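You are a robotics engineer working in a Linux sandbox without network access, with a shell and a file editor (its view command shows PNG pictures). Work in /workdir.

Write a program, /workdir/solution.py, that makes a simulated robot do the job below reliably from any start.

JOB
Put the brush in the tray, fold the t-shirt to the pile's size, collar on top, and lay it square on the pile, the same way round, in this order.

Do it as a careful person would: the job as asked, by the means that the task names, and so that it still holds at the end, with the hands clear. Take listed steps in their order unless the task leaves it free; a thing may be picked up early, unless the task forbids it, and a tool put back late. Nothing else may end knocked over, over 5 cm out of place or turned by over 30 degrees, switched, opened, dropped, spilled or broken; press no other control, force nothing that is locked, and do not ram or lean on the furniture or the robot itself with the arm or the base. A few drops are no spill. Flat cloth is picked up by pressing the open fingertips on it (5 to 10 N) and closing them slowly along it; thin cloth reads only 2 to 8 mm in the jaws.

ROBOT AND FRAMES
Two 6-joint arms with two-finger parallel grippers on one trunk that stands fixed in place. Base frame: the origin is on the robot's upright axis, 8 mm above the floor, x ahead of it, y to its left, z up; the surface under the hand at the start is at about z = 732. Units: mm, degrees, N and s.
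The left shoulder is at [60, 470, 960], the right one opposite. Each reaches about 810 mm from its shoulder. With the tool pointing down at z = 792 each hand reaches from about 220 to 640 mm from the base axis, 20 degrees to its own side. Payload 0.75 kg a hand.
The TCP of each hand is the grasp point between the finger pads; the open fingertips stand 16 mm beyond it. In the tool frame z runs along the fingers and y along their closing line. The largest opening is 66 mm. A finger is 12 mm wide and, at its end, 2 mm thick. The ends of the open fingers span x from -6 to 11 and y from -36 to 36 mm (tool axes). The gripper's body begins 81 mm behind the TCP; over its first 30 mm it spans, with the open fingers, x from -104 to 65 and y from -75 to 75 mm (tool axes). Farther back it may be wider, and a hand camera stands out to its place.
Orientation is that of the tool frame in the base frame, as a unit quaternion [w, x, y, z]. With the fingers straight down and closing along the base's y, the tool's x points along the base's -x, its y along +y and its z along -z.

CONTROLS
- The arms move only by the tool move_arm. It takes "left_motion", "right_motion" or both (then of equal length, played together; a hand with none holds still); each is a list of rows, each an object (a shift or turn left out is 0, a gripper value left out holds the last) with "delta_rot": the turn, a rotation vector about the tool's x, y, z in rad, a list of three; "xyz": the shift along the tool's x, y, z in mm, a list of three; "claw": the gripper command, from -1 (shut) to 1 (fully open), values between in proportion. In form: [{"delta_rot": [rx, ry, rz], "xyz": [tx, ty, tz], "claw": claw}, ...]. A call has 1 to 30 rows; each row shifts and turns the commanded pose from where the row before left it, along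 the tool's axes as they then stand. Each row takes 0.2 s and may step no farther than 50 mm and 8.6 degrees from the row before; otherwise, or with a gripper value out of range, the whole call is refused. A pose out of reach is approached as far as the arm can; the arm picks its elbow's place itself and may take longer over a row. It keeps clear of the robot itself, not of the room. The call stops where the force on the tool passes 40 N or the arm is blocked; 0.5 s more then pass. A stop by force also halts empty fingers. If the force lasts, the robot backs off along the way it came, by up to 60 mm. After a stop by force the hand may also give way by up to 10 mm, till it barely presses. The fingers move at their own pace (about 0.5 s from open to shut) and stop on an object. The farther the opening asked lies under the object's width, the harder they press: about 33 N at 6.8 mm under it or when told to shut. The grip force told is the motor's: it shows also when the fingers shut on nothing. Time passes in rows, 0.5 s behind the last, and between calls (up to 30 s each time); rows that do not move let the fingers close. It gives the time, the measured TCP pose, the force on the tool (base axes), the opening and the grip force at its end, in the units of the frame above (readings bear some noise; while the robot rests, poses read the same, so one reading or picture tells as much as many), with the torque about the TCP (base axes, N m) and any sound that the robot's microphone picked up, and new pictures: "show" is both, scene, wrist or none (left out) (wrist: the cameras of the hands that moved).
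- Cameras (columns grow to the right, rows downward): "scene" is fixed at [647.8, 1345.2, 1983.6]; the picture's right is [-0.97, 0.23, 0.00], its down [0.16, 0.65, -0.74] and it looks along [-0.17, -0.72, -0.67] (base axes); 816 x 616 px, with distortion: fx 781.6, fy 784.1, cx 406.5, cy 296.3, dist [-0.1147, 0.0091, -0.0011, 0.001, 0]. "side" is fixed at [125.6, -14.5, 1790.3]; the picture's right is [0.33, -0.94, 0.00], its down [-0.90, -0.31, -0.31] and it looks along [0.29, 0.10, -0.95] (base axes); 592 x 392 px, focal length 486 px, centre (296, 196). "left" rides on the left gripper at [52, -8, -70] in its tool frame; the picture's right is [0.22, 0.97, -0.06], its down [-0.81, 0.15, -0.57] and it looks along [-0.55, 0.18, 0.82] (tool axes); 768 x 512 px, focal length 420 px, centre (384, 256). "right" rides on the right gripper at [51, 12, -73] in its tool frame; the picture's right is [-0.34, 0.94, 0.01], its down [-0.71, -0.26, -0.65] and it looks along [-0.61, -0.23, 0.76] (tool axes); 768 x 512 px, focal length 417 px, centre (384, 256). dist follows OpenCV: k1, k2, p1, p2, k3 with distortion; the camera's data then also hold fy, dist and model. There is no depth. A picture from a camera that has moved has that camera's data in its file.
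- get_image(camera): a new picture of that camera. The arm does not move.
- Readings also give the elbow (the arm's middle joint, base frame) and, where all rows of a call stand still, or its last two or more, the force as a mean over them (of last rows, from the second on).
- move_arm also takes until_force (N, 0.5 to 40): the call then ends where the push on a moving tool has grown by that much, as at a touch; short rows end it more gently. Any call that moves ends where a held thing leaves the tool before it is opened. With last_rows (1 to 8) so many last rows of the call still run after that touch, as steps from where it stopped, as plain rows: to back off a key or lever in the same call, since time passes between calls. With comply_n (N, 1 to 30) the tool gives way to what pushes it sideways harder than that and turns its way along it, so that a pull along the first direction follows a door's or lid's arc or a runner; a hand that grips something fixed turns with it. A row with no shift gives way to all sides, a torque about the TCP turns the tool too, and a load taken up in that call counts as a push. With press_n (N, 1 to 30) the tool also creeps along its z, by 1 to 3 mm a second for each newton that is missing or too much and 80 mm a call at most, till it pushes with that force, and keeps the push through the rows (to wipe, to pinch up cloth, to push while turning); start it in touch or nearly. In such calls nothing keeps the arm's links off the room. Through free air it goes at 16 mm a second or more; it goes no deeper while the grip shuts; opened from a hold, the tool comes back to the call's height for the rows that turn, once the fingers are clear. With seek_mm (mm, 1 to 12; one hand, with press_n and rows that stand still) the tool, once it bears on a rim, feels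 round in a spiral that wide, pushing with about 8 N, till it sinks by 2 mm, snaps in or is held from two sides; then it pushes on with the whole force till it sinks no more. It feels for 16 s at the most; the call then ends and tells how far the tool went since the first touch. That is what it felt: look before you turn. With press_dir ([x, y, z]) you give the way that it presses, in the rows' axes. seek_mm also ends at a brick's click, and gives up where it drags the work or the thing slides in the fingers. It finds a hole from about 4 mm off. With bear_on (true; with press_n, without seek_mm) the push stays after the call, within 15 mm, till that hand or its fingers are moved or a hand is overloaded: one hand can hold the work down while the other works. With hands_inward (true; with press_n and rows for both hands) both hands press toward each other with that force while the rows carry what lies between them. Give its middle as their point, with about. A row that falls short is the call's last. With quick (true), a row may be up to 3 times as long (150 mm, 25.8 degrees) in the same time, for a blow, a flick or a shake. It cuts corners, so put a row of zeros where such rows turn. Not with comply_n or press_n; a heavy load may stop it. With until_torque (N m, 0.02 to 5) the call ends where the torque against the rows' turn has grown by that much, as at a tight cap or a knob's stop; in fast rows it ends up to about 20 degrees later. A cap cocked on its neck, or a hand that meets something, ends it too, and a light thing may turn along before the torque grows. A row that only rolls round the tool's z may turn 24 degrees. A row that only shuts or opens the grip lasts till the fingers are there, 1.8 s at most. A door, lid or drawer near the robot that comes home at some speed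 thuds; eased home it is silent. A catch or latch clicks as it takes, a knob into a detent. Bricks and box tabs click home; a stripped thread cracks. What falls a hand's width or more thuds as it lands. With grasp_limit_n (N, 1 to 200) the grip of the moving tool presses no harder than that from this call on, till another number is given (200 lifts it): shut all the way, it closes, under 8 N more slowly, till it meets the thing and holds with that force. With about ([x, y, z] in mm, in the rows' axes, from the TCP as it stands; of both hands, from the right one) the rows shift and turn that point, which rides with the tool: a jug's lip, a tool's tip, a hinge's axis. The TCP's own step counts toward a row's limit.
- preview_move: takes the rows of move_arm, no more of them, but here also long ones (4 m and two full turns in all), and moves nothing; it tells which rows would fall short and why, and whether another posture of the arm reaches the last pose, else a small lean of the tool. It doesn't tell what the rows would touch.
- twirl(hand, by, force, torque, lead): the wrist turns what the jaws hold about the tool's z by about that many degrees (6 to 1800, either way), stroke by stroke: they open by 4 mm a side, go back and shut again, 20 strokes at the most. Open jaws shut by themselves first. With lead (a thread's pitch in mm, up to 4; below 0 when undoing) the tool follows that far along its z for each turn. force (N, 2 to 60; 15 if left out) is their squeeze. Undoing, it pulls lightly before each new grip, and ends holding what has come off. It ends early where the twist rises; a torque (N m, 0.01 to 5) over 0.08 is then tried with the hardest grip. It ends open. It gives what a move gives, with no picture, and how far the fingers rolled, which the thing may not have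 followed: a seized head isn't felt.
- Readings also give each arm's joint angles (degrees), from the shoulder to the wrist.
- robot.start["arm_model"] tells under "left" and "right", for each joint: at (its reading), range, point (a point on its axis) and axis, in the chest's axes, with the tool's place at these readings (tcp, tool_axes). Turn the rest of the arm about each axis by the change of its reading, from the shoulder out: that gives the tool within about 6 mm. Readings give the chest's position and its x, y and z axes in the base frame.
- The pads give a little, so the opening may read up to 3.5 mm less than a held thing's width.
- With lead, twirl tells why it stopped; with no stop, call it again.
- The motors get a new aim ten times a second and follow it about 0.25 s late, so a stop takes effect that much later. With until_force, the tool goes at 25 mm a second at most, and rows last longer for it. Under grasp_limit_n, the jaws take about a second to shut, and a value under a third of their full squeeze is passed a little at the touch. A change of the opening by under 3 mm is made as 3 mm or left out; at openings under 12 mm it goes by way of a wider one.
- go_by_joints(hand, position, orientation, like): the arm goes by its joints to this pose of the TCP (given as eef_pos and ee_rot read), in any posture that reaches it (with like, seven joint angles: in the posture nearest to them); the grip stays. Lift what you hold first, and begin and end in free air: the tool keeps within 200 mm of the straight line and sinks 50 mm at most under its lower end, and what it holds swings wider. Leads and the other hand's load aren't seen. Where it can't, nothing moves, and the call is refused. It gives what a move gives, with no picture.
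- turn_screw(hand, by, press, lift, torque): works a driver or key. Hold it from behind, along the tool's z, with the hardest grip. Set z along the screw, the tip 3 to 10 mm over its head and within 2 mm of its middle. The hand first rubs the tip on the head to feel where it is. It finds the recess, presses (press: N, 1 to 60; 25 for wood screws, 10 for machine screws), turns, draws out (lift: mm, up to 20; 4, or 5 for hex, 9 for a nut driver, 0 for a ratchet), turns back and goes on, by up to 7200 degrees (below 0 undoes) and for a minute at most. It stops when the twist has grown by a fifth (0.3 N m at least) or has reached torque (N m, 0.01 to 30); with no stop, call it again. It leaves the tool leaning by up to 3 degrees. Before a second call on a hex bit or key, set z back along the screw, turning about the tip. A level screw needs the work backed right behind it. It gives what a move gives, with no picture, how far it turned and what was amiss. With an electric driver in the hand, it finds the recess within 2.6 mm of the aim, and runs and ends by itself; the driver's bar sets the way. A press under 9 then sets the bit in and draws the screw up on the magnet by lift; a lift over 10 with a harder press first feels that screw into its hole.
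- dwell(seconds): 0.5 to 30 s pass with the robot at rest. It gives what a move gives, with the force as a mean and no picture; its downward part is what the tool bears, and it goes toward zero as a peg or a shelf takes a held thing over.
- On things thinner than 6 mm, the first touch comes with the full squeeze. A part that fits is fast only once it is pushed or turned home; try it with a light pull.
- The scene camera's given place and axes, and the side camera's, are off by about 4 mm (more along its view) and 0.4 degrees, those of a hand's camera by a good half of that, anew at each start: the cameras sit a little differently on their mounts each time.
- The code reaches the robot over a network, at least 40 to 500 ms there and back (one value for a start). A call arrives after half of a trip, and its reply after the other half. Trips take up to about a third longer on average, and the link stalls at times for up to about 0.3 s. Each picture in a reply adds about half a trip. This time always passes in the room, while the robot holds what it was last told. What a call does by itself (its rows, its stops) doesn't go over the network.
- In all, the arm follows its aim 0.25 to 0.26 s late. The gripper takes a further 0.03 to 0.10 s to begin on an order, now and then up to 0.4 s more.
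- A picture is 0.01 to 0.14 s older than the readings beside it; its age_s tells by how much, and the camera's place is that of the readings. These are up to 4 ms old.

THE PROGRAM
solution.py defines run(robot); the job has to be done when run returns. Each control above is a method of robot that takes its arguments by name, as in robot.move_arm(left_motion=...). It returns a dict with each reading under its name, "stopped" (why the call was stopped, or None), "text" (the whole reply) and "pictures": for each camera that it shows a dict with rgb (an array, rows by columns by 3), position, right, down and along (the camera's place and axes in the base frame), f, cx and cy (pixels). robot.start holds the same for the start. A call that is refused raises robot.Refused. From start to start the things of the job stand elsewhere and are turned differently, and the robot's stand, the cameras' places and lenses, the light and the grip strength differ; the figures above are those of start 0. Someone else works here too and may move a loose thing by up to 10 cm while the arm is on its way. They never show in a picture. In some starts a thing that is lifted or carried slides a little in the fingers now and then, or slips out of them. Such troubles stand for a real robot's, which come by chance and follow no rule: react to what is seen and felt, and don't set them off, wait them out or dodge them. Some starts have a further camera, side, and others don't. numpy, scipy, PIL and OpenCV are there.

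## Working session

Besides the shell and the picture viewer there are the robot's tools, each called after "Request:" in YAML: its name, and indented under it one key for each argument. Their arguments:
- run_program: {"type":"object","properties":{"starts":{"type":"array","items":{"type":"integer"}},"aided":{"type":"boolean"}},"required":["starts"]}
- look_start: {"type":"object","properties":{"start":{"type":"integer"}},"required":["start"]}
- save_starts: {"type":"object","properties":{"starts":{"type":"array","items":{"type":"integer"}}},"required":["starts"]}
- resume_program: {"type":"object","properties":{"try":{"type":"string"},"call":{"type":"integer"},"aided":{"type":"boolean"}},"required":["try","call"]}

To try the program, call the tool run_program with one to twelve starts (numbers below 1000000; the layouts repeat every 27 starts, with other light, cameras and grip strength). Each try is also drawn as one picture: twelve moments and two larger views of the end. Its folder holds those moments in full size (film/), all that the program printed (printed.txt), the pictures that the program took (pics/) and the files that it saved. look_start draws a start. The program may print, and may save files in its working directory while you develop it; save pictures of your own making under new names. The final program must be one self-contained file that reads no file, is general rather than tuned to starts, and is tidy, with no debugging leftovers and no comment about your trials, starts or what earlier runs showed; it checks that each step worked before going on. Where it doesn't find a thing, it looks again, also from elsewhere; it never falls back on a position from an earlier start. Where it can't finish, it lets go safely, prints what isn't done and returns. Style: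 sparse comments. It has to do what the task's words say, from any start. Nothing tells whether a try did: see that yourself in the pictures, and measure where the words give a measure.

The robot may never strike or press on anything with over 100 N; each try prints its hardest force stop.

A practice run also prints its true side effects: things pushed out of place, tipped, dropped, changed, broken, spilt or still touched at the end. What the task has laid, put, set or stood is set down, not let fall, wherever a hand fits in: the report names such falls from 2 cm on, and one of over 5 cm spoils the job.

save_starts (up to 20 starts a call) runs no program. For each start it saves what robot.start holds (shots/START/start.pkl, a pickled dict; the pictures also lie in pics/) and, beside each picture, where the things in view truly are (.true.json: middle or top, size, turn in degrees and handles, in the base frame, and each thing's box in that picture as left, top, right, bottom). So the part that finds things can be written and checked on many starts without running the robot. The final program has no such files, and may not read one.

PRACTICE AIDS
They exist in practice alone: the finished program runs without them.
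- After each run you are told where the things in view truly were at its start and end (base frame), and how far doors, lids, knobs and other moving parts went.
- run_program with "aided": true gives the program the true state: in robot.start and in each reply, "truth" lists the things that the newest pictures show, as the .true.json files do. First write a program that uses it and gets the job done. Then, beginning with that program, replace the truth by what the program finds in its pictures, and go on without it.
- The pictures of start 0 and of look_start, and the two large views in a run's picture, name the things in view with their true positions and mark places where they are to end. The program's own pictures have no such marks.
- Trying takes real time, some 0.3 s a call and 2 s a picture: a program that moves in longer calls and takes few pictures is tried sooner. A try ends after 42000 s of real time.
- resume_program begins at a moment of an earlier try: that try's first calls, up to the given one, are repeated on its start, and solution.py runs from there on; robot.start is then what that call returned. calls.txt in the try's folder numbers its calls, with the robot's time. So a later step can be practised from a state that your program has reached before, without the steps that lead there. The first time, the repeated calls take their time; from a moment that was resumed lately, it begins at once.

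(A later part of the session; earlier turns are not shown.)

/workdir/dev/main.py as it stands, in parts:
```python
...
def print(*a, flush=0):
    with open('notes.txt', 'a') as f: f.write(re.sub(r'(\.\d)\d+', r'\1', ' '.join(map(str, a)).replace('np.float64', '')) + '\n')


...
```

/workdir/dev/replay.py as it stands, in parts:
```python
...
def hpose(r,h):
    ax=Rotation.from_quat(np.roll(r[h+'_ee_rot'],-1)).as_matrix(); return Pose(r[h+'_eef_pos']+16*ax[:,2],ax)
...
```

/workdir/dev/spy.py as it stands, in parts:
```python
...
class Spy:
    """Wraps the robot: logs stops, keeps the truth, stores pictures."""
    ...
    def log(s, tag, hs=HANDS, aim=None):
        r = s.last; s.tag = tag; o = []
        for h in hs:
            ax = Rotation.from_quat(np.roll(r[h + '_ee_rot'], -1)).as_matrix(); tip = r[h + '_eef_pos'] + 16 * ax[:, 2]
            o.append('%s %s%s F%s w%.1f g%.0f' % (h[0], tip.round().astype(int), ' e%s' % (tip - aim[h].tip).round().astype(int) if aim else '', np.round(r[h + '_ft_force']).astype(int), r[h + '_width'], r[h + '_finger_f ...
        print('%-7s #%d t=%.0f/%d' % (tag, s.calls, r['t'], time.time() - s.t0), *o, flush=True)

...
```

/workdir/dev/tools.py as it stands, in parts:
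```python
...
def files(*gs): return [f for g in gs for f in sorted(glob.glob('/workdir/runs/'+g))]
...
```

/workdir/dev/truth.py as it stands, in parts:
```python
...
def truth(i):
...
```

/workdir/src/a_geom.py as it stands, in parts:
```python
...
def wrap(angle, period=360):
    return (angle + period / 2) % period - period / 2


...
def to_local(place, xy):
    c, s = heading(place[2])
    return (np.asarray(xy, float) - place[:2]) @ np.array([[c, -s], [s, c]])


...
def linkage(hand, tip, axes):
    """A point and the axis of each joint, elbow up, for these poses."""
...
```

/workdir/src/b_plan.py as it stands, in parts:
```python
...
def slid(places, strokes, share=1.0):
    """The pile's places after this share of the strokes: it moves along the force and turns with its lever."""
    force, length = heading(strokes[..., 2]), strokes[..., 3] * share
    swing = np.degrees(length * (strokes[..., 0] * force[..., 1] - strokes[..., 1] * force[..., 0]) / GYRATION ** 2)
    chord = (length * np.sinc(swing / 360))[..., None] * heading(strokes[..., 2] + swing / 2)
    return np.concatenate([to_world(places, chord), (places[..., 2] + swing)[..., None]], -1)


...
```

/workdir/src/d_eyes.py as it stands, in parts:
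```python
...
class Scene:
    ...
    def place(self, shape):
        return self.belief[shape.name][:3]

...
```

```bash
cd /workdir && cat dev/spy.py dev/main.py dev/showlog.py dev/sum.sh dev/crop.py dev/tools.py dev/replay.py dev/all.sh dev/offline.py
```

```text
# ---------------------------------------------------------------- development only
import os, pickle, time
np.set_printoptions(linewidth=200, suppress=True, precision=1)


class Spy:
    """Wraps the robot: logs stops, keeps the truth, stores pictures."""
    def __init__(s, robot):
        s.r = robot; s.start = robot.start; s.Refused = robot.Refused; s.T = {}; s.t0 = time.time(); s.n = 0; s.calls = 0
        s.last = robot.start; s.tag = 'start'; s.note(robot.start); globals()['SPY'] = s

    def note(s, r):
        for t in r.get('truth', []):
            n = t['name']
            if n == 'tray' and 'top' in t: continue
            if n == 'blue work t-shirt': n = 'shirt'
            if n.startswith('folded'): continue
            s.T[n] = t
        zt = s.T.get('tray', {}).get('foot_top_z', [738])[0]
        for t in r.get('truth', []):
            if t['name'].startswith('folded'): s.T['pile' if t['centre'][2] > zt + 21 else 'pile0'] = t
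        for c, p in (r.get('pictures') or {}).items():
            q = dict(p); q['jpg'] = cv2.imencode('.png', q.pop('rgb'), [cv2.IMWRITE_PNG_COMPRESSION, 1])[1]
            pickle.dump((q, dict(s.T), {k: v for k, v in s.last.items() if k not in ('pictures', 'truth', 'arm_model')}), open('snap_%03d_%s_%s.pkl' % (s.n, s.tag, c), 'wb')); s.n += 1

    def __getattr__(s, name):
        def call(**kw):
            r = getattr(s.r, name)(**kw); s.calls += 1
            if 'left_eef_pos' in r:
                s.last = r
                odd = [l[:170] for l in r['text'].split('\n') if not l.startswith(('left_', 'right_', 't:', 'chest', 'stops so far')) and 'allow a turn' not in l and 'pics/' not in l and 'truth' not in l]
                if odd: print('   !', s.calls, s.tag, odd)
                pickle.dump((name, kw, {k: v for k, v in r.items() if k != 'pictures'}), open('log.pkl', 'ab'))
            s.note(r)
            return r
        return call

    def log(s, tag, hs=HANDS, aim=None):
        r = s.last; s.tag = tag; o = []
        for h in hs:
            ax = Rotation.from_quat(np.roll(r[h + '_ee_rot'], -1)).as_matrix(); tip = r[h + '_eef_pos'] + 16 * ax[:, 2]
            o.append('%s %s%s F%s w%.1f g%.0f' % (h[0], tip.round().astype(int), ' e%s' % (tip - aim[h].tip).round().astype(int) if aim else '', np.round(r[h + '_ft_force']).astype(int), r[h + '_width'], r[h + '_finger_force']))
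        print('%-7s #%d t=%.0f/%d' % (tag, s.calls, r['t'], time.time() - s.t0), *o, flush=True)

    def place(s, n):
        t = s.T[n]
        if n != 'shirt': return np.array([*t['centre'][:2], wrap(t['yaw'] + 90)])
        c = np.array(t['corners'])[:, :2]; m = c.mean(0)
        es = [c[i] - c[i - 1] + c[i - 3] - c[i - 2] for i in range(4)]
        return np.array([*m, bearing(max(es, key=lambda e: e @ (t['neck'][:2] - m) / norm(e)))])


def errs(job):
    W = job.scene; T = SPY.T; o = []
    if 'tray' in T: o.append('zt%+.0f' % (W.table - T['tray']['foot_top_z'][0]))
    for sh, n in ((FOLDED if FOLDED.name in W.belief.slots else SHIRT, 'shirt'), (job.pile, 'pile'), (BRUSH, 'brush'), (TRAY, 'tray')):
        if n in T and sh.name in W.belief.slots and (n == 'pile' or n == 'shirt' and SPY.tag == 'folded' or job.spot is None):
            e = W.place(sh) - SPY.place(n) - [0, 0, 90 * (n == 'tray')]; e[2] = wrap(e[2], 180 if n in ('brush', 'tray') else 360)
            o.append('%s%s%s' % (n[0], e.round().astype(int), W.size(sh).round().astype(int) if n in ('shirt', 'pile') else ''))
    return ' '.join(o)


def stackinfo():
    T = SPY.T; p = SPY.place('pile'); o = 'pile %s' % p.round()
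    if 'pile0' in T: q = SPY.place('pile0'); o += ' low %s %d' % (to_local(p, q[:2]).round(), wrap(q[2] - p[2]))
    s = T['shirt']; f = p if norm(p[:2] - s['centre'][:2]) < 100 else SPY.place('shirt')
    if SPY.tag == 'tracked' and f is not p: return o
    return o + ' | shirt %s corners %s neck %s top %d' % (SPY.place('shirt').round(), to_local(f, np.array(s['corners'])[:, :2]).round().astype(int).tolist(), to_local(f, s['neck'][:2]).round(), s['top_z'] - T['tray']['foot_top_z'][0])


def NOTE(job, tag, goals=None, cams=(), *more):
    SPY.tag = tag
    for c in cams: SPY.get_image(camera=c)
    A = job.arms; o = ['%s e%s F%s w%.1f g%.0f' % (h[0], (A.pose(h).tip - g.tip).round().astype(int), np.round(A.state[h + '_ft_force']).astype(int), A.width(h), A.state[h + '_finger_force']) for h, g in (goals or {}).items()]
    if tag in ('folded', 'tracked', 'stacked') and 'pile' in SPY.T: o += [errs(job), stackinfo()]
    print('%-7s #%d t=%.0f/%d' % (tag, SPY.calls, A.state['t'], time.time() - SPY.t0), *[' '.join(str(x).split()).replace('[ ', '[').replace(', ', ',').replace('. ', ' ').replace('.]', ']') for x in (*o, *more)], flush=True)


import re
def print(*a, flush=0):
    with open('notes.txt', 'a') as f: f.write(re.sub(r'(\.\d)\d+', r'\1', ' '.join(map(str, a)).replace('np.float64', '')) + '\n')


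def run(robot):
    S = Spy(robot); job = Job(S); steps = STEPS
    cfg = eval(open('/workdir/dev/cfg.py').read())
    if robot.start['t'] > 1:
        st = pickle.load(open('/workdir/runs/%s/ck_%s.pkl' % cfg['resume'], 'rb')); steps = STEPS[STEPS.index(cfg['resume'][1]) + 1:]
        vars(job.scene.belief).update(st['belief']); job.scene.palettes = st['pal']; job.arms.command = {h: Pose(*p) for h, p in st['cmd'].items()}
        vars(job).update(st['job']); S.calls = st['calls']; S.T = st['T']; S.start = dict(robot.start, pictures={'side': 0})
    if cfg.get('noside'): S.start = dict(S.start, pictures={k: v for k, v in S.start['pictures'].items() if k != 'side'})
    if cfg.get('exp'): exec(open('/workdir/dev/exp.py').read(), globals()); return EXP(job)
    for step in steps:
        if step in cfg.get('skip', ()): continue
        S.tag = step
        try: getattr(job, step)()
        except Trouble as e:
            print('TROUBLE', step, e); return
        job.arms.state = S.dwell(seconds=.5)
        pickle.dump(dict(belief=vars(job.scene.belief), pal=job.scene.palettes, cmd={h: tuple(p) for h, p in job.arms.command.items()}, calls=S.calls, T=S.T,
                         job={k: v for k, v in vars(job).items() if k not in ('robot', 'scene', 'arms', 'pile')}), open('ck_%s.pkl' % step, 'wb'))
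        print('== %s #%d t=%.0f/%d' % (step, S.calls, job.arms.state['t'], time.time() - S.t0), errs(job) if step in STEPS[:2] else '', flush=True)
        if step == cfg.get('stop'): return
import sys
from tools import *
from scipy.spatial.transform import Rotation
run=sys.argv[1]; L=log(run); first=int(sys.argv[2]); a,b=map(int,sys.argv[3:5]); hs=sys.argv[5:] or ['left','right']
for i,(n,kw,r) in enumerate(L):
    t=r['t']
    if a<=t<=b:
        o=[]
        for h in hs:
            ax=Rotation.from_quat(np.roll(r[h+'_ee_rot'],-1)).as_matrix(); tip=r[h+'_eef_pos']+16*ax[:,2]
            o.append('%s n%d %s z%s J%s F%s w%.0f'%(h[0],len(kw.get(h+'_motion',[])),tip.round().astype(int),(ax[:,2]*100).round().astype(int),np.delete(np.round(r[h+'_joint angles']).astype(int),2),np.round(r[h+'_ft_force']).astype(int),r[h+'_width']))
        print('%.1f %s'%(t,n[:4]),*o)
for d in /workdir/runs/$1; do echo "--- ${d##*/}"; grep "${2:-TROUBLE\|!\|^brush\|^plan\|^pinch\|^laid\|^folded\|^shut2\|^stacked\|^square}" $d/notes.txt | sed 's/ out of reach, approached as far as the arm can: row [0-9]*//; s/ F\[[^]]*\]//g; s/ t=[0-9/]*//; s/  */ /g' | cut -c1-200; echo "strokes $(grep -c ^stroke $d/notes.txt)" $(grep ^tracked $d/notes.txt | tail -1 | sed 's/.*pile/pile/') $(tail -1 $d/notes.txt | cut -c1-40); done
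# crops round the shirt: crop.py cols size span patterns...
exec(open('/workdir/dev/replay.py').read())
cols,S,span=map(int,sys.argv[1:4]); ims=[]; fs=files(*sys.argv[4:])
for f in fs:
    c,T,r=load(f); ax=np.stack([c[k] for k in('right','down','along')],1); d=(np.array(T['shirt']['centre'])-c['position'])@ax
    v=View(None,'scene',c); px=v.pixels(d); k=S/(span*c['f']/d[2])
    ims.append(bright(cv2.warpAffine(c['rgb'][:,:,::-1],np.array([[k,0,S/2-k*px[0]],[0,k,S/2-k*px[1]]]),(S,S),flags=cv2.INTER_CUBIC)))
mont(ims,cols,'/tmp/a.png',1.0,[label(f) for f in fs])
import sys,glob,pickle,cv2,numpy as np
sys.path.insert(0,'/workdir/dev')
from mont import mont
np.set_printoptions(linewidth=200,suppress=True,precision=1)
def load(f):
    c,T,r=pickle.load(open(f,'rb')); c['rgb']=cv2.imdecode(c.pop('jpg'),1); c['name']=f.split('_')[-1][:-4]; return c,T,r
def files(*gs): return [f for g in gs for f in sorted(glob.glob('/workdir/runs/'+g))]
def log(run):
    f=open(files(run+'/log.pkl')[0],'rb'); o=[]
    while True:
        try: o.append(pickle.load(f))
        except EOFError: return o
def label(f): return f.split('/')[-2].split('start')[-1]+' '+f.split('snap_')[-1][:-4]
def bright(i): return np.clip(i*(215/np.percentile(i,98)),0,255).astype(np.uint8)
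if __name__=='__main__':
    cols,S=map(int,sys.argv[1:3]); fs=files(*sys.argv[3:])
    mont([bright(cv2.resize(load(f)[0]['rgb'][:,:,::-1],(S,S*2//3),interpolation=cv2.INTER_AREA)) for f in fs],cols,'/tmp/a.png',1.0,[label(f) for f in fs])
# replays a run's logged replies through the current code (as long as it makes the same kind of calls)
import sys; sys.path.insert(0,'/workdir/dev'); from tools import *
exec(''.join(open('/workdir/src/%s.py'%n).read() for n in 'a_geom b_plan c_arms d_eyes e_job'.split())+open('/workdir/dev/spy.py').read())
def NOTE(*a): pass
def hpose(r,h):
    ax=Rotation.from_quat(np.roll(r[h+'_ee_rot'],-1)).as_matrix(); return Pose(r[h+'_eef_pos']+16*ax[:,2],ax)
def scene_at(run,step):
    st=pickle.load(open(files(run+'/ck_%s.pkl'%step)[0],'rb')); W=Scene(); vars(W.belief).update(st['belief']); W.palettes=st['pal']; return W,st
def mkview(W,f):
    c,T,r=load(f); n=c['name']; v=View(W.belief,n,c,hpose(r,n),r[n+'_width']) if n in HANDS else View(W.belief,n,c)
    v.classify(*W.palettes[n]); v.T=T; v.rgb=c['rgb']; v.r=r; v.tag=label(f); S=Spy.__new__(Spy); S.T=T; v.true=S.place; return v
PAL=np.array([[60,0,60],[150,200,200],[255,120,0],[0,100,255],[90,90,90],[0,160,0]],np.uint8)
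cd /workdir/dev; (OMP_NUM_THREADS=1 python3 offline.py $(seq 0 13) > /tmp/o1 2>&1 &  OMP_NUM_THREADS=1 python3 offline.py $(seq 14 26) > /tmp/o2 2>&1; wait); cat /tmp/o1 /tmp/o2 | sed 's/  */ /g; s/\[ /[/g; s/, /,/g'
# plans all layouts from the truth, without the robot
import sys,time; sys.path.insert(0,'/workdir/dev'); from truth import truth
exec(''.join(open('/workdir/src/%s.py'%n).read() for n in 'a_geom b_plan c_arms d_eyes e_job'.split())+open('/workdir/dev/spy.py').read())
LEAN=[]
def NOTE(job,tag,g=None,c=(),*m):
    if tag=='lean': LEAN.append('%d/%.0f'%(abs(m[0][1]),m[1]))
def make(i):
    T=truth(i); S=Spy.__new__(Spy); S.T=T; q=shifted(S.place('shirt'),20,490,180); T['pile']=T['piles'][-1] if T['piles'] else dict(centre=q,yaw=q[2]-90)
    J=Job.__new__(Job); J.scene=W=Scene(); J.obstacles={}; J.pile=PILE; B=W.belief
    B.mean[B.slots['table']]=T['tray']['foot_top_z'][0]
    W.suppose(SHIRT,S.place('shirt')); W.suppose(PILE,S.place('pile')); W.suppose(TRAY,S.place('tray')+[0,0,90]); W.suppose(BRUSH,S.place('brush'))
    J.obstacles['tray']=W.place(TRAY),W.size(TRAY)/2,W.table+45
    J.right_limit=W.outline(PILE)[:,1].min()-75; home=W.place(PILE); sh=W.place(SHIRT); L=to_local(sh,FLOOR_PLAN)
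    clear=(L[...,0]<178)&(L[...,0]>-480)&(L[...,1]<680)&(L[...,1]>-500)
    clear&=~covered(to_world(shifted(home,146+25+100,-45),rectangle(200,170)))&~covered(to_world(shifted(sh,-350,100),rectangle(100,300)))
    J.clear,J.clutter=clear,~clear&(np.cumsum(clear,0)>8); J.home=home
    return J
if __name__=='__main__':
  for i in map(int,sys.argv[1:]):
    J=make(i); W=J.scene; t=time.time(); grips=J.choose_pinch(); c=J.choose_places(grips); t1=time.time()
    W.suppose(FOLDED,J.spot+(0,0,90*J.collar_side)); goal=J.dock+(0,0,90*J.collar_side); o=[]
    for pile,a,b,tab,bes in ((PILE,J.home,goal,DRAGS,[FOLDED]),(STACK,goal,shifted(J.home,-4),PUSHES,[])):
        J.pile=pile; tr=J.stroke_trouble(bes); plan=plan_strokes(a,b,tab,tr); p=a; cs=[]; LEAN.clear()
        for s in plan:
            cs.append(round(tr(p[None],s[None])[0]))
            if pile is STACK:
                lean,flip,roll=np.array(list(itertools.product(range(10,41,5),(1,-1),range(-30,31,10)))).T
                ps=slid(p,s,np.linspace(0,1,12)); ps=np.vstack([shifted(p,*(-28*heading(s[2]-s[4]))),ps,shifted(ps[-1],*(-24*heading(s[2]-s[4])))])
                J.stroke_path(ps,s[:2],W.table+9,np.column_stack([s[2]-s[4]+90*(1-flip),flip*lean,roll]),((lean-35)/11)**2+(roll/20)**2)
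            p=slid(p,s)
        o.append('%s e%d/%d %s'%(cs,norm((p-b)[:2]),wrap(p[2]-b[2]),' '.join(LEAN)))
    W.suppose(PILE,goal); c2=J.second_route()[0]
    print(i,*([J.home.round().astype(int),list(grips.values()),J.spot.astype(int),J.dock.astype(int),'%.0f %.0f'%(c,c2),'t%.0f+%.0f'%(t1-t,time.time()-t1)] if os.environ.get('P') else o),flush=True)
```

```bash
cd /workdir && sed -n '/^plan2/,/^stacked/p' runs/023_start1/notes.txt | cut -c1-330; sed -n '/^plan2/,/^stacked/p' runs/023_start2/notes.txt | cut -c1-330; cat runs/023_start1/printed.txt | cut -c1-400 | head -20
```

```text
plan2   #124 t=193/517 11.0
out2    #131 t=203/525 l e[2 2 2] F[-2 5 5] w56.0 g0 r e[1 1 2] F[-2 -4 4] w56.0 g0
in2     #134 t=205/552 l e[0 1 4] F[-5 4 4] w56.0 g0 r e[-4 1 2] F[-5 -8 3] w56.0 g0
shut2   #137 t=208/605 l e[8 0 7] F[2 -1 1] w6.4 g18 r e[6 2 8] F[0 0 3] w7.0 g20
   ! 138 shut2 ['the right upper arm leant on something, up to 44 N', 'hardest press of base, trunk or arm so far: 43 N', 'stopped in row 23 (right hand): the arm was blocked (upper arm on something outside); the commanded pose is now the measured one']
   ! 139 shut2 ['the right upper arm leant on something, up to 35 N', 'hardest press of base, trunk or arm so far: 43 N']
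lay     #139 t=216/708 l e[1 9 7] F[-2 17 -8] w6.4 g18 r e[4 23 -10] F[2 28 13] w6.7 g20
   ! 140 lay ['the right upper arm leant on something, up to 36 N', 'hardest press of base, trunk or arm so far: 43 N']
   ! 141 lay ['the right upper arm leant on something, up to 34 N', 'hardest press of base, trunk or arm so far: 43 N', 'stopped in row 2 (right hand): the arm was blocked (upper arm on something outside); the commanded pose is now the measured one']
   ! 142 lay ['the right upper arm leant on something, up to 8 N', 'hardest press of base, trunk or arm so far: 43 N']
lay     #142 t=221/772 l e[3 0 11] F[-9 16 -1] w6.4 g18 r e[-5 6 0] F[-7 -1 -3] w6.7 g19
   ! 143 lay ['hardest press of base, trunk or arm so far: 43 N']
lay     #143 t=224/818 l e[9 -7 19] F[1 -2 2] w6.4 g17 r e[6 9 5] F[2 1 3] w6.7 g19
   ! 144 lay ['hardest press of base, trunk or arm so far: 43 N']
laid    #146 t=225/855 l e[4 -4 7] F[2 -3 3] w6.4 g17 r e[1 5 2] F[1 2 3] w6.7 g20 [(48.0),(40.0)]
   ! 147 laid ['hardest press of base, trunk or arm so far: 43 N']
   ! 148 laid ['hardest press of base, trunk or arm so far: 43 N']
   ! 149 laid ['hardest press of base, trunk or arm so far: 43 N']
stacked #151 t=233/906 zt+1 p[-2 -2 1][290 223] pile [422 -236 88] low [2 -16] -6 | shirt [412 -232 86] corners [[147,-112],[127,123],[-142,102],[-118,-73]] neck [144 12] top 90
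plan2   #129 t=157/405 11.6
out2    #136 t=164/410 l e[0 -1 1] F[-3 5 4] w55.7 g0 r e[-1 0 1] F[-3 -6 5] w56.0 g0
in2     #139 t=165/422 l e[0 -2 3] F[-4 4 3] w55.7 g0 r e[-2 0 2] F[-6 -10 3] w56.0 g0
shut2   #142 t=168/450 l e[7 -3 7] F[2 -2 3] w6.3 g22 r e[6 1 7] F[3 3 2] w7.0 g19
   ! 143 shut2 ['the right upper arm leant on something, up to 33 N', 'hardest press of base, trunk or arm so far: 31 N', 'stopped in row 24 (right hand): the arm was blocked (upper arm on something outside); the commanded pose is now the measured one']
   ! 144 shut2 ['the right upper arm leant on something, up to 45 N', 'hardest press of base, trunk or arm so far: 45 N']
lay     #144 t=174/538 l e[2 9 5] F[-1 15 -8] w6.2 g23 r e[6 23 -10] F[10 31 17] w6.8 g18
   ! 145 lay ['the right upper arm leant on something, up to 54 N', 'hardest press of base, trunk or arm so far: 54 N']
   ! 146 lay ['the right upper arm leant on something, up to 8 N', 'hardest press of base, trunk or arm so far: 54 N']
lay     #146 t=179/610 l e[0 14 0] F[-7 14 0] w6.2 g23 r e[2 17 -14] F[-3 0 1] w6.8 g19
   ! 147 lay ['hardest press of base, trunk or arm so far: 54 N']
lay     #147 t=182/657 l e[1 4 14] F[1 -2 2] w6.2 g22 r e[8 4 -5] F[3 1 5] w7.0 g19
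   ! 148 lay ['hardest press of base, trunk or arm so far: 54 N']
laid    #150 t=182/679 l e[0 6 -2] F[-2 8 5] w6.2 g22 r e[0 1 -5] F[6 3 -4] w7.0 g19 [(48.0),(40.0)]
   ! 151 laid ['hardest press of base, trunk or arm so far: 54 N']
   ! 152 laid ['hardest press of base, trunk or arm so far: 54 N']
   ! 153 laid ['hardest press of base, trunk or arm so far: 54 N']
stacked #155 t=188/717 zt-1 p[-2 -4 1][286 221] pile [421 -238 87] low [13 -15] -2 | shirt [418 -230 89] corners [[145,-117],[122,134],[-142,102],[-94,-105]] neck [145 18] top 86
```

```bash
cd /workdir/dev && cat > /tmp/q.py <<'E'
exec(open('/workdir/dev/replay.py').read())
for run,a,b in (('023_start1',208,225),('023_start2',168,182),('023_start16',0,0),('023_start9',0,0)):
    L=log(run); print(run, 'min elbow y', min(r['right_elbow'][1] for n,k,r in L))
    for n,kw,r in L:
        if a<=r['t']<=b:
            p=hpose(r,'right'); print('%.1f'%r['t'],p.tip.round(),(p.axes[:,2]*100).round(),'elbow',np.round(r['right_elbow']),'mine',linkage('right',*p)[0][2].round(),'J',np.round(r['right_joint angles']),np.round(r['right_ft_force']))
    print([ (t['name'],t['centre']) for t in L[0][2].get('truth',[])][:12])
E
python3 /tmp/q.py; ls /workdir/runs/023_start1/film | head -20; ls /workdir/runs/023_start1 | grep -v snap
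```

```text
023_start1 min elbow y -571.1
214.4 [ 268. -325. 1202.] [ 64.  -1. -77.] elbow [  12. -571. 1245.] mine [  12. -571. 1245.] J [ 65. -33.   0.  98. -36.  94. -26.] [ 1.  4. -1.]
215.5 [ 268. -328. 1199.] [ 64.  -2. -77.] elbow [  11. -571. 1244.] mine [  11. -572. 1244.] J [ 64. -33.   0.  99. -36.  94. -26.] [ 2. 28. 13.]
217.4 [ 268. -329. 1199.] [ 63.  -2. -77.] elbow [  10. -571. 1244.] mine [  10. -571. 1244.] J [ 64. -33.   0.  99. -35.  94. -26.] [ 3. 27. 13.]
218.6 [ 274. -333. 1194.] [ 63.  -2. -78.] elbow [   5. -570. 1244.] mine [   5. -570. 1244.] J [ 61. -33.   0. 100. -34.  92. -28.] [ 3. -4. -5.]
221.3 [ 500. -347. 1015.] [ 65.   1. -76.] elbow [  94. -456. 1264.] mine [  93. -457. 1264.] J [ 22.  -4.   0. 111. -23.  38. -43.] [-7. -1. -3.]
224.2 [ 328. -338.  810.] [ 66.   1. -76.] elbow [ 115. -414. 1256.] mine [ 115. -414. 1256.] J [  46.    4.    0.  156. -112.   30.   74.] [2. 1. 3.]
00_0s.png
01_20s.png
02_49s.png
03_73s.png
04_108s.png
05_127s.png
06_169s.png
07_202s.png
08_255s.png
09_298s.png
10_363s.png
11_366s.png
calls.txt
ck_fetch_pile.pkl
ck_fold_shirt.pkl
ck_measure_folded.pkl
ck_return_pile.pkl
ck_stack_shirt.pkl
ck_stow_brush.pkl
ck_survey.pkl
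film
film.png
log.pkl
notes.txt
pics
printed.txt
solution.pyTraceback (most recent call last):
  File "/tmp/q.py", line 7, in <module>
    print([ (t['name'],t['centre']) for t in L[0][2].get('truth',[])][:12])
                       ~^^^^^^^^^^
KeyError: 'centre'
```

```bash
cd /workdir/dev && cat > /tmp/q.py <<'E'
exec(open('/workdir/dev/replay.py').read())
for run,a,b in (('023_start2',168,182),('023_start16',0,0),('023_start9',0,0),('022_start5',0,0),('022_start24',0,0),('017_start0',0,0)):
    L=log(run); i=np.argmin([r['right_elbow'][1] for n,k,r in L]); print(run, 'min elbow', L[i][2]['right_elbow'], L[i][2]['t'])
    for n,kw,r in L:
        if a<=r['t']<=b:
            p=hpose(r,'right'); print('%.1f'%r['t'],p.tip.round(),(p.axes[:,2]*100).round(),'elbow',np.round(r['right_elbow']),'J',np.round(r['right_joint angles']),np.round(r['right_ft_force']))
from truth import truth
for i in range(27):
    T=truth(i); S=Spy.__new__(Spy); S.T=T; sh=S.place('shirt')
    print(i, sh.round(), 'elbow local', to_local(sh,(12,-571)).round(), 'shoulder', to_local(sh,(60,-470)).round(), 'pile', to_local(sh,T['piles'][-1]['centre'][:2]).round() if T['piles'] else '')
E
python3 /tmp/q.py
```

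```text
023_start2 min elbow [8.1, -567.8, 1245.1] 174.1
173.3 [ 268. -322. 1208.] [ 62.   3. -78.] elbow [  10. -566. 1246.] J [ 62. -32.   0.  96. -33.  94. -29.] [-2. -2. -6.]
174.1 [ 266. -329. 1198.] [ 60.  -1. -80.] elbow [   8. -568. 1245.] J [ 62. -32.   0.  98. -33.  95. -29.] [10. 31. 17.]
176.2 [ 269. -330. 1198.] [ 61.  -3. -79.] elbow [   9. -567. 1246.] J [ 62. -32.   0.  98. -34.  95. -28.] [3. 2. 2.]
178.8 [ 504. -344. 1003.] [ 62.  -3. -78.] elbow [ 107. -450. 1262.] J [ 23.  -2.   0. 109. -25.  40. -42.] [-3. -0.  1.]
181.5 [ 328. -355.  805.] [ 64.  -6. -77.] elbow [ 120. -411. 1254.] J [  44.    5.    0.  156. -106.   31.   66.] [3. 1. 5.]
023_start16 min elbow [-3.0, -591.9, 1233.2] 192.5
023_start9 min elbow [199.9, -532.0, 1224.9] 123.0
022_start5 min elbow [94.0, -591.1, 1238.9] 170.7
022_start24 min elbow [48.9, -627.9, 1222.1] 168.7
017_start0 min elbow [10.1, -577.1, 1242.1] 257.1
0 [ 428.   58. -176.] elbow local [455. 602.] shoulder [401. 504.] pile [ 35. 472.]
1 [ 380.   57. -179.] elbow local [380. 620.] shoulder [330. 520.] pile [ 33. 465.]
2 [ 463.   73. -177.] elbow local [479. 624.] shoulder [427. 525.] pile [ 31. 498.]
3 [ 390.   35. -178.] elbow local [400. 592.] shoulder [348. 493.] pile [ -2. 498.]
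4 [374.  22. 180.] elbow local [361. 594.] shoulder [313. 493.] pile 
5 [434. -40. 174.] elbow local [367. 570.] shoulder [329. 465.] pile [-19. 476.]
6 [ 409.   50. -175.] elbow local [449. 584.] shoulder [393. 487.] pile [  9. 475.]
7 [ 435. -107.  176.] elbow local [386. 495.] shoulder [346. 390.] pile [ 14. 464.]
8 [ 433. -137. -173.] elbow local [470. 381.] shoulder [410. 286.] pile 
9 [ 408. -166.  174.] elbow local [348. 447.] shoulder [312. 341.] pile [ 32. 497.]
10 [ 390.   45. -179.] elbow local [392. 607.] shoulder [341. 507.] pile 
11 [ 479.   56. -179.] elbow local [476. 620.] shoulder [427. 520.] pile [  9. 477.]
12 [ 442.    4. -180.] elbow local [433. 573.] shoulder [384. 472.] pile [ 34. 496.]
13 [458.  24. 180.] elbow local [441. 598.] shoulder [394. 497.] pile 
14 [456.  39. 180.] elbow local [440. 613.] shoulder [392. 512.] pile [ 43. 498.]
15 [463.  34. 179.] elbow local [437. 616.] shoulder [391. 513.] pile 
16 [ 380.   36. -178.] elbow local [386. 596.] shoulder [335. 496.] pile [ 19. 492.]
17 [ 448.   69. -178.] elbow local [458. 625.] shoulder [406. 526.] pile 
18 [432. -12. 177.] elbow local [393. 579.] shoulder [349. 476.] pile [-11. 476.]
19 [395. -37. 175.] elbow local [337. 564.] shoulder [297. 459.] pile [ 28. 496.]
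20 [446.  32. 177.] elbow local [406. 621.] shoulder [363. 518.] pile [ 40. 464.]
21 [ 417.   36. -177.] elbow local [432. 589.] shoulder [379. 490.] pile [ -4. 482.]
22 [466. -24. 174.] elbow local [390. 595.] shoulder [354. 489.] pile [ 23. 459.]
23 [ 382.  -35. -177.] elbow local [396. 517.] shoulder [343. 418.] pile [ -3. 503.]
24 [ 498. -128. -180.] elbow local [487. 442.] shoulder [439. 341.] pile [ -4. 503.]
25 [ 448.   60. -177.] elbow local [472. 605.] shoulder [419. 507.] pile 
26 [ 410.   28. -178.] elbow local [415. 588.] shoulder [365. 488.] pile [ 23. 473.]
```

View /workdir/runs/023_start1/film.png

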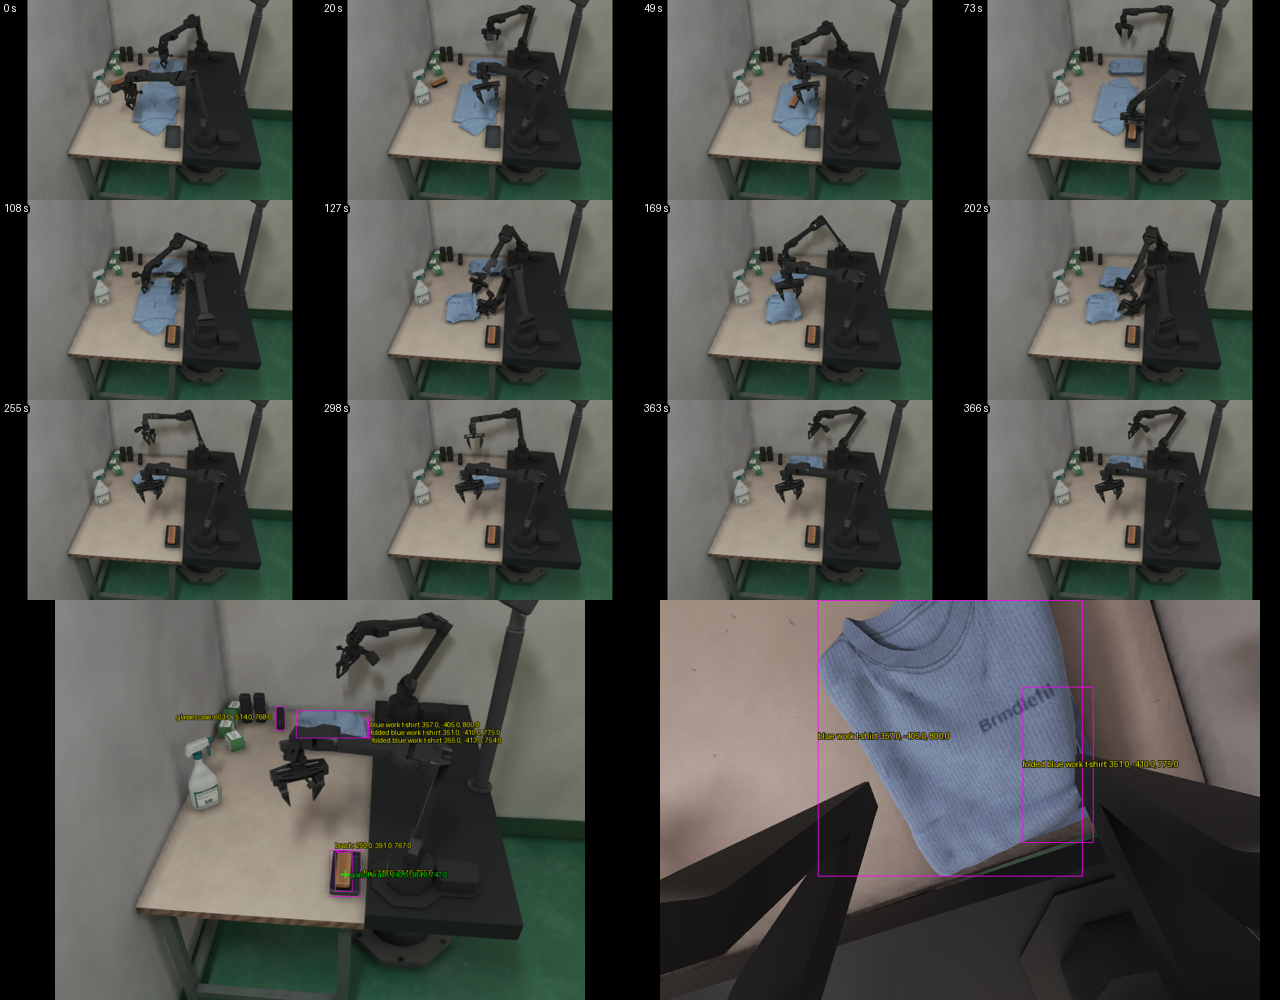

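```bash
cd /workdir && sed -n '/^plan2/,$p' runs/023_start9/notes.txt | cut -c1-250; cd dev; python3 showlog.py 023_start9 0 0 9999 right | tail -14; grep -v hardest ../runs/023_start16/notes.txt | sed -n '/^folded/,$p' | grep -v '^lay\|^out2\|^in2\|^shut2' | sed 's/ t=[0-9/]*//; s/ zt[+-][0-9]//; s/ | shirt \[[^]]*\]//' | cut -c1-190
```

```text
plan2   #143 t=171/446 23.8
out2    #150 t=180/452 l e[-1 -2 2] F[-5 3 4] w55.8 g0 r e[0 -2 -2] F[-5 -7 4] w56.2 g0
in2     #153 t=181/466 l e[-4 -4 4] F[-7 4 3] w55.8 g0 r e[-3 -3 -4] F[-7 -7 5] w56.2 g0
shut2   #156 t=184/512 l e[3 -4 7] F[2 -1 0] w6.6 g18 r e[10 -4 4] F[2 3 2] w5.9 g21
lay     #157 t=190/613 l e[-6 0 -3] F[0 15 -7] w6.6 g17 r e[-3 4 1] F[2 5 5] w5.5 g21
lay     #159 t=194/675 l e[-5 -1 1] F[-6 13 0] w6.2 g16 r e[-6 5 -2] F[-8 0 -2] w5.5 g21
   ! 160 lay ['right hand out of reach, approached as far as the arm can: row 7 (row 7: joint 6 at its end (1 is at the shoulder); short by 14.0 mm and 4.0 degrees)']
   ! 161 lay ['right hand out of reach, approached as far as the arm can: row 1 (row 1: joint 6 at its end (1 is at the shoulder); short by 23.0 mm and 1.0 degrees)']
lay     #161 t=197/719 l e[40 2 58] F[2 -6 0] w6.2 g17 r e[57 2 78] F[6 0 -3] w5.5 g21
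   ! 162 lay ['right hand out of reach, approached as far as the arm can: row 1 (row 1: joint 6 at its end (1 is at the shoulder); short by 7.0 mm and 1.0 degrees)']
laid    #164 t=198/739 l e[32 1 53] F[0 0 1] w6.2 g17 r e[52 3 75] F[7 1 -1] w5.5 g21 [(44.0),(39.0)]
171.3 dwel r n0 [ 368 -234 1020] z[ -2 -48 -88] J[ 47  21  71 -19 110 -44] F[-7 -8 -4] w66
174.5 move r n11 [ 434 -112  877] z[ 59  37 -72] J[ 48  17 114 -62  12  10] F[1 2 2] w66
176.1 move r n4 [435  10 796] z[ 58  36 -73] J[ 58  41  88 -61  20  15] F[-4 -8  5] w66
177.6 move r n2 [440  13 766] z[ 58  36 -73] J[ 58  46  86 -66  19  21] F[-4 -7  5] w56
178.8 move r n3 [441  13 752] z[ 58  36 -73] J[ 58  48  86 -71  19  25] F[-5 -6  6] w56
179.7 move r n1 [441  15 754] z[ 58  36 -73] J[ 58  48  85 -70  19  24] F[-5 -7  4] w56
181.3 move r n5 [480   5 752] z[ 58  36 -73] J[ 53  50  81 -62  16  14] F[-7 -7  5] w56
183.8 move r n5 [474   4 745] z[ 59  36 -72] J[ 54  51  82 -71  16  24] F[2 3 2] w6
190.1 move r n25 [ 249 -339 1206] z[ 36  52 -77] J[  9 -40 102  27  90 -92] F[2 5 5] w6
191.7 dwel r n0 [ 249 -338 1206] z[ 36  53 -77] J[  9 -40 102  28  90 -92] F[2 3 4] w6
194.4 move r n10 [ 490 -340 1005] z[ 49  51 -71] J[   4   -3  114   45   43 -133] F[-8  0 -2] w6
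196.4 move r n10 [ 373 -348  879] z[ 47  48 -74] J[   5   -8  148   78   26 -176] F[ 7  0 -1] w6
197.2 move r n4 [ 370 -348  877] z[ 47  47 -75] J[   5   -8  148   78   26 -176] F[ 6  0 -3] w6
198.1 move r n2 [ 366 -348  874] z[ 46  47 -75] J[   6   -9  148   77   26 -176] F[ 7  1 -1] w6
folded  #90 s[4 0 2][301 226] p[-3 2 1][289 222] pile [375 -456 10] low [16 -4] -2 corners [[141,-116],[126,116],[-146,93],[-121,-93]] neck [142 -6] top 52
== measure_folded #91 
stroke  #92 [[95,-62,54,40,0],[45,-62,18,185,0]] to [383 -416 30]
lean    #92 [90 0] 0.3
drawn   #98 r e[3 -5 -6] F[-1 -5 10] w66.0 g0
tracked #103 p[-4 1 1][289 222] pile [387 -410 22] low [13 -12] -3
stroke  #103 [[95,-62,18,185,0]] to [425 -240 93]
lean    #103 [30 0] 0.0
drawn   #110 r e[8 -6 -6] F[9 1 7] w66.0 g1
tracked #115 p[-2 -1 1][289 222] pile [406 -233 73] low [8 -4] -3
stroke  #115 [[-95,-62,288,26,0],[45,62,126,14,0]] to [430 -231 86]
lean    #115 [0 0] 0.0
drawn   #121 r e[-3 4 -6] F[-13 -5 13] w65.8 g0
tracked #126 p[-1 -2 0][289 222] pile [428 -229 84] low [11 -13] -3
== fetch_pile #127 
plan2   #127 10.1
laid    #147 l e[3 -1 2] F[0 -1 3] w6.3 g17 r e[1 4 1] F[1 2 5] w6.9 g19 [(48.0),(41.0)]
stacked #152 p[-1 -2 0][290 222] pile [428 -229 84] low [11 -13] -3 corners [[126,119],[-146,108],[-135,-93],[141,-106]] neck [139 6] top 95
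== stack_shirt #153 
tracked #157 p[0 0 2][293 235] pile [428 -229 84] low [11 -13] -3 corners [[126,119],[-146,108],[-135,-93],[141,-106]] neck [139 6] top 95
stroke  #157 [[-108,-117,102,58,12],[108,117,-90,142,0],[0,117,-114,108,-24]] to [371 -221 53]
lean    #157 [270 -20 10] 3.0
pushed  #162 r e[-1 5 -2] F[7 2 -6] w7.0 g0
tracked #167 p[-2 1 2][293 235] pile [377 -196 54] low [7 -7] -3 corners [[126,120],[-146,108],[-134,-94],[142,-105]] neck [139 7] top 95
stroke  #167 [[108,117,-90,185,0],[-60,117,-102,108,-12]] to [413 -359 -30]
lean    #167 [-90 25 20] 2.6
pushed  #172 r e[-5 13 9] F[-4 4 10] w7.6 g0
pushed  #174 r e[-9 25 12] F[-5 10 17] w8.1 g1
pushed  #176 r e[0 37 14] F[1 13 19] w7.6 g0
tracked #181 p[-7 1 4][293 235] pile [440 -351 -22] low [4 14] 4 corners [[-156,100],[-138,-101],[139,-106],[116,119]] neck [134 7] top 94
stroke  #181 [[-60,-117,90,14,0],[0,117,-114,142,-24]] to [438 -337 -21]
lean    #181 [90 30 0] 0.2
pushed  #185 r e[2 3 -3] F[5 -4 -6] w8.2 g0
tracked #190 p[-8 3 4][294 235] pile [445 -343 -26] low [2 12] 5 corners [[-156,100],[-139,-101],[138,-105],[116,119]] neck [133 7] top 93
stroke  #190 [[0,117,-114,142,-24]] to [364 -461 7]
lean    #190 [-90 25 10] 1.1
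pushed  #194 r e[-1 4 -4] F[9 8 -5] w8.2 g0
pushed  #195 r e[1 3 -3] F[7 6 -6] w8.2 g0
pushed  #197 r e[1 3 -1] F[4 7 -5] w8.2 g0
tracked #202 p[-7 -2 5][294 235] pile [427 -456 2] low [8 14] 6 corners [[114,121],[-157,100],[-138,-101],[139,-104]] neck [133 8] top 94
stroke  #202 [[0,117,-114,14,-24]] to [416 -471 10]
lean    #202 [-90 35 0] 0.0
pushed  #207 r e[0 2 -1] F[4 7 -6] w7.3 g0
tracked #212 p[-7 -1 4][294 235] pile [428 -476 2] low [8 13] 6 corners [[116,121],[-156,101],[-138,-99],[139,-102]] neck [133 8] top 94
stroke  #212 [[-25,117,-114,14,-24]] to [417 -490 10]
lean    #212 [-90 35 0] 0.0
pushed  #217 r e[0 2 -1] F[4 6 -5] w8.2 g0
tracked #222 p[-8 0 5][294 236] pile [430 -493 5] low [8 11] 6 corners [[114,123],[-157,101],[-138,-99],[139,-101]] neck [133 9] top 94
stroke  #222 [[158,40,168,40,-12]] to [382 -496 22]
lean    #222 [360 -10 -10] 6.4
pushed  #227 r e[-2 4 -3] F[9 3 -5] w8.5 g0
tracked #232 p[-7 -1 5][294 236] pile [378 -504 19] low [11 7] 5 corners [[116,122],[-156,101],[-138,-100],[138,-103]] neck [134 9] top 93
stroke  #232 [[158,-40,180,14,0]] to [358 -511 22]
lean    #232 [360 -35 -30] 4.5
pushed  #236 r e[-1 4 -7] F[13 4 -6] w7.5 g0
tracked #241 p[-7 0 5][294 236] pile [354 -513 14] low [11 7] 5 corners [[115,122],[-157,102],[-139,-98],[138,-103]] neck [133 10] top 94
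stroke  #241 [[25,117,-66,14,24]] to [356 -524 14]
lean    #241 [-90 35 0] 0.0
pushed  #246 r e[3 5 1] F[0 3 2] w7.3 g0
tracked #251 p[-8 -1 5][294 236] pile [363 -528 8] low [13 10] 5 corners [[115,122],[-156,101],[-137,-100],[139,-102]] neck [134 9] top 94
== return_pile #252 
```

```bash
cd /workdir && cat > dev/strokes.py <<'E'
exec(open('/workdir/dev/replay.py').read())
import re
def nums(s): return np.array([float(x) for x in re.findall(r'-?\d+\.?\d*',s)])
def strokes(*pats):
  for f in files(*[p+'/notes.txt' for p in pats]):
    prev=None; cur=None; stack=False
    for l in open(f):
        if l.startswith(('stacked',)): stack=True
        if l.startswith('stroke'):
            cur=dict(s=np.array(eval(l[l.index('[['):l.index(']]')+2])[0]),to=nums(l.split(' to ')[1]),e=[],run=f.split('/')[-2],call=l.split()[1])
        if l.startswith('lean') and cur: cur['lean']=nums(l.split('[')[1].split(']')[0])
        if l.startswith(('pushed','drawn')) and cur: cur['e']=nums(l.split(' e[')[1].split(' w')[0]); cur['push']=l.startswith('pushed')
        if l.startswith(('tracked','folded','stacked')) and ' pile [' in l:
            p=nums(l.split(' pile [')[1].split('|')[0]); err=nums(l.split(' p[')[1].split(']')[0])
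            if cur and prev is not None: yield dict(cur,a=prev[0],b=p,err=prev[1])
            prev=p,err; cur=None
if __name__=='__main__':
  for d in strokes(*sys.argv[2:]):
    if d.get('push')!=(sys.argv[1]=='p'): continue
    a,b,s=d['a'],d['b'],d['s']; pred=slid(np.zeros(3),s.astype(float)); act=np.append(to_local(a[:3],b[:2]),wrap(b[2]-a[2]))
    print(d['run'].replace('_start','/'),d['call'],*[' '.join(str(np.round(x).astype(int)).split()).replace('[ ','[') for x in (s,d.get('lean',0),pred,act,d['e'],a[3:],b[3:]-a[3:])])
E
python3 dev/strokes.py p '021*' '022*' '023*'
```

```text
022/24 #164 [-146 -82 0 185 0] [0 25 0] [147 95 66] [189 98 58] [-2 3 -3 3 5 -3] [13 -12 -2] [-8 6 -1]
022/24 #176 [-108 117 -102 58 -12] [90 -30 -10] [4 -57 33] [9 -61 34] [-2 0 -3 2 5 -1] [5 -6 -3] [4 -4 0]
022/24 #186 [-25 117 -78 142 12] [-90 35 0] [30 -139 0] [18 -129 1] [-1 0 -3 5 4 -3] [9 -10 -3] [-1 5 -1]
022/5 #150 [-146 -40 -12 142 -12] [0 20 0] [137 23 43] [96 12 25] [2 2 -3 2 8 -4] [12 -12 -2] [-3 1 -1]
022/5 #162 [-146 -40 0 185 0] [0 35 -10] [175 50 32] [187 47 27] [1 4 1 2 5 -5] [9 -11 -3] [-4 3 0]
022/5 #173 [-60 117 -114 80 -24] [90 -30 -10] [-9 -78 35] [0 -62 34] [1 2 0 6 5 -5] [5 -8 -3] [3 -7 0]
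023/1 #156 [60 117 -78 40 12] [-90 15 0] [3 -40 -14] [6 -33 -13] [0 9 5 -2 3 4] [2 -16 -6] [-4 11 1]
023/1 #166 [-108 -117 114 108 24] [90 10 20] [18 100 -68] [54 87 -62] [0 5 0 6 2 -5] [-2 -5 -5] [5 -6 2]
023/1 #178 [25 117 -102 58 -12] [-90 25 20] [-12 -57 0] [-2 -46 1] [-2 4 -1 4 10 -1] [3 -11 -3] [0 12 -3]
023/1 #188 [60 117 -114 185 -24] [90 -30 -20] [-84 -165 -6] [-37 -163 -7] [0 5 1 3 8 -2] [3 1 -6] [-2 -4 0]
023/1 #202 [108 117 -114 58 -24] [-90 35 0] [-29 -50 -13] [-12 -39 -14] [-1 5 -2 10 8 -6] [1 -3 -6] [0 1 1]
023/1 #212 [158 40 180 40 0] [180 10 20] [-40 -2 7] [-37 -7 8] [-2 7 -2 12 6 -7] [1 -2 -5] [3 -1 -1]
023/16 #157 [-108 -117 102 58 12] [270 -20 10] [4 57 -33] [27 54 -30] [-1 5 -2 7 2 -6] [11 -13 -3] [-4 6 0]
023/16 #167 [108 117 -90 185 0] [-90 25 20] [-115 -122 -87] [-88 -142 -76] [0 37 14 1 13 19] [7 -7 -3] [-3 21 7]
023/16 #181 [-60 -117 90 14 0] [90 30 0] [0 14 -4] [2 9 -4] [2 3 -3 5 -4 -6] [4 14 4] [-2 -2 1]
023/16 #190 [0 117 -114 142 -24] [-90 25 10] [-23 -139 29] [33 -109 28] [1 3 -1 4 7 -5] [2 12 5] [6 2 1]
023/16 #202 [0 117 -114 14 -24] [-90 35 0] [-5 -13 3] [0 -20 0] [0 2 -1 4 7 -6] [8 14 6] [0 -1 0]
023/16 #212 [-25 117 -114 14 -24] [-90 35 0] [-5 -13 4] [1 -17 3] [0 2 -1 4 6 -5] [8 13 6] [0 -2 0]
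023/16 #222 [158 40 168 40 -12] [360 -10 -10] [-40 4 12] [-53 -6 14] [-2 4 -3 9 3 -5] [8 11 6] [3 -4 -1]
023/16 #232 [158 -40 180 14 0] [360 -35 -30] [-14 0 -2] [-26 -1 -5] [-1 4 -7 13 4 -6] [11 7 5] [0 0 0]
023/16 #241 [25 117 -66 14 24] [-90 35 0] [5 -13 -4] [5 -17 -6] [3 5 1 0 3 2] [11 7 5] [2 3 0]
023/2 #160 [-108 -117 102 40 12] [270 -15 0] [-1 40 -23] [10 49 -22] [-4 -1 -9 10 0 -4] [13 -15 -2] [-5 9 -1]
023/2 #179 [108 117 -78 58 12] [-90 25 0] [-4 -57 -33] [2 -47 -23] [-11 14 4 -1 11 11] [8 -6 -3] [0 4 3]
023/2 #190 [108 117 -102 142 -12] [-90 35 20] [-83 -110 -50] [-57 -95 -45] [-1 27 12 1 15 15] [8 -2 0] [2 2 2]
023/2 #204 [0 117 -90 80 0] [-90 35 0] [0 -80 0] [5 -74 0] [0 2 -2 8 8 -5] [10 0 2] [0 0 0]
```

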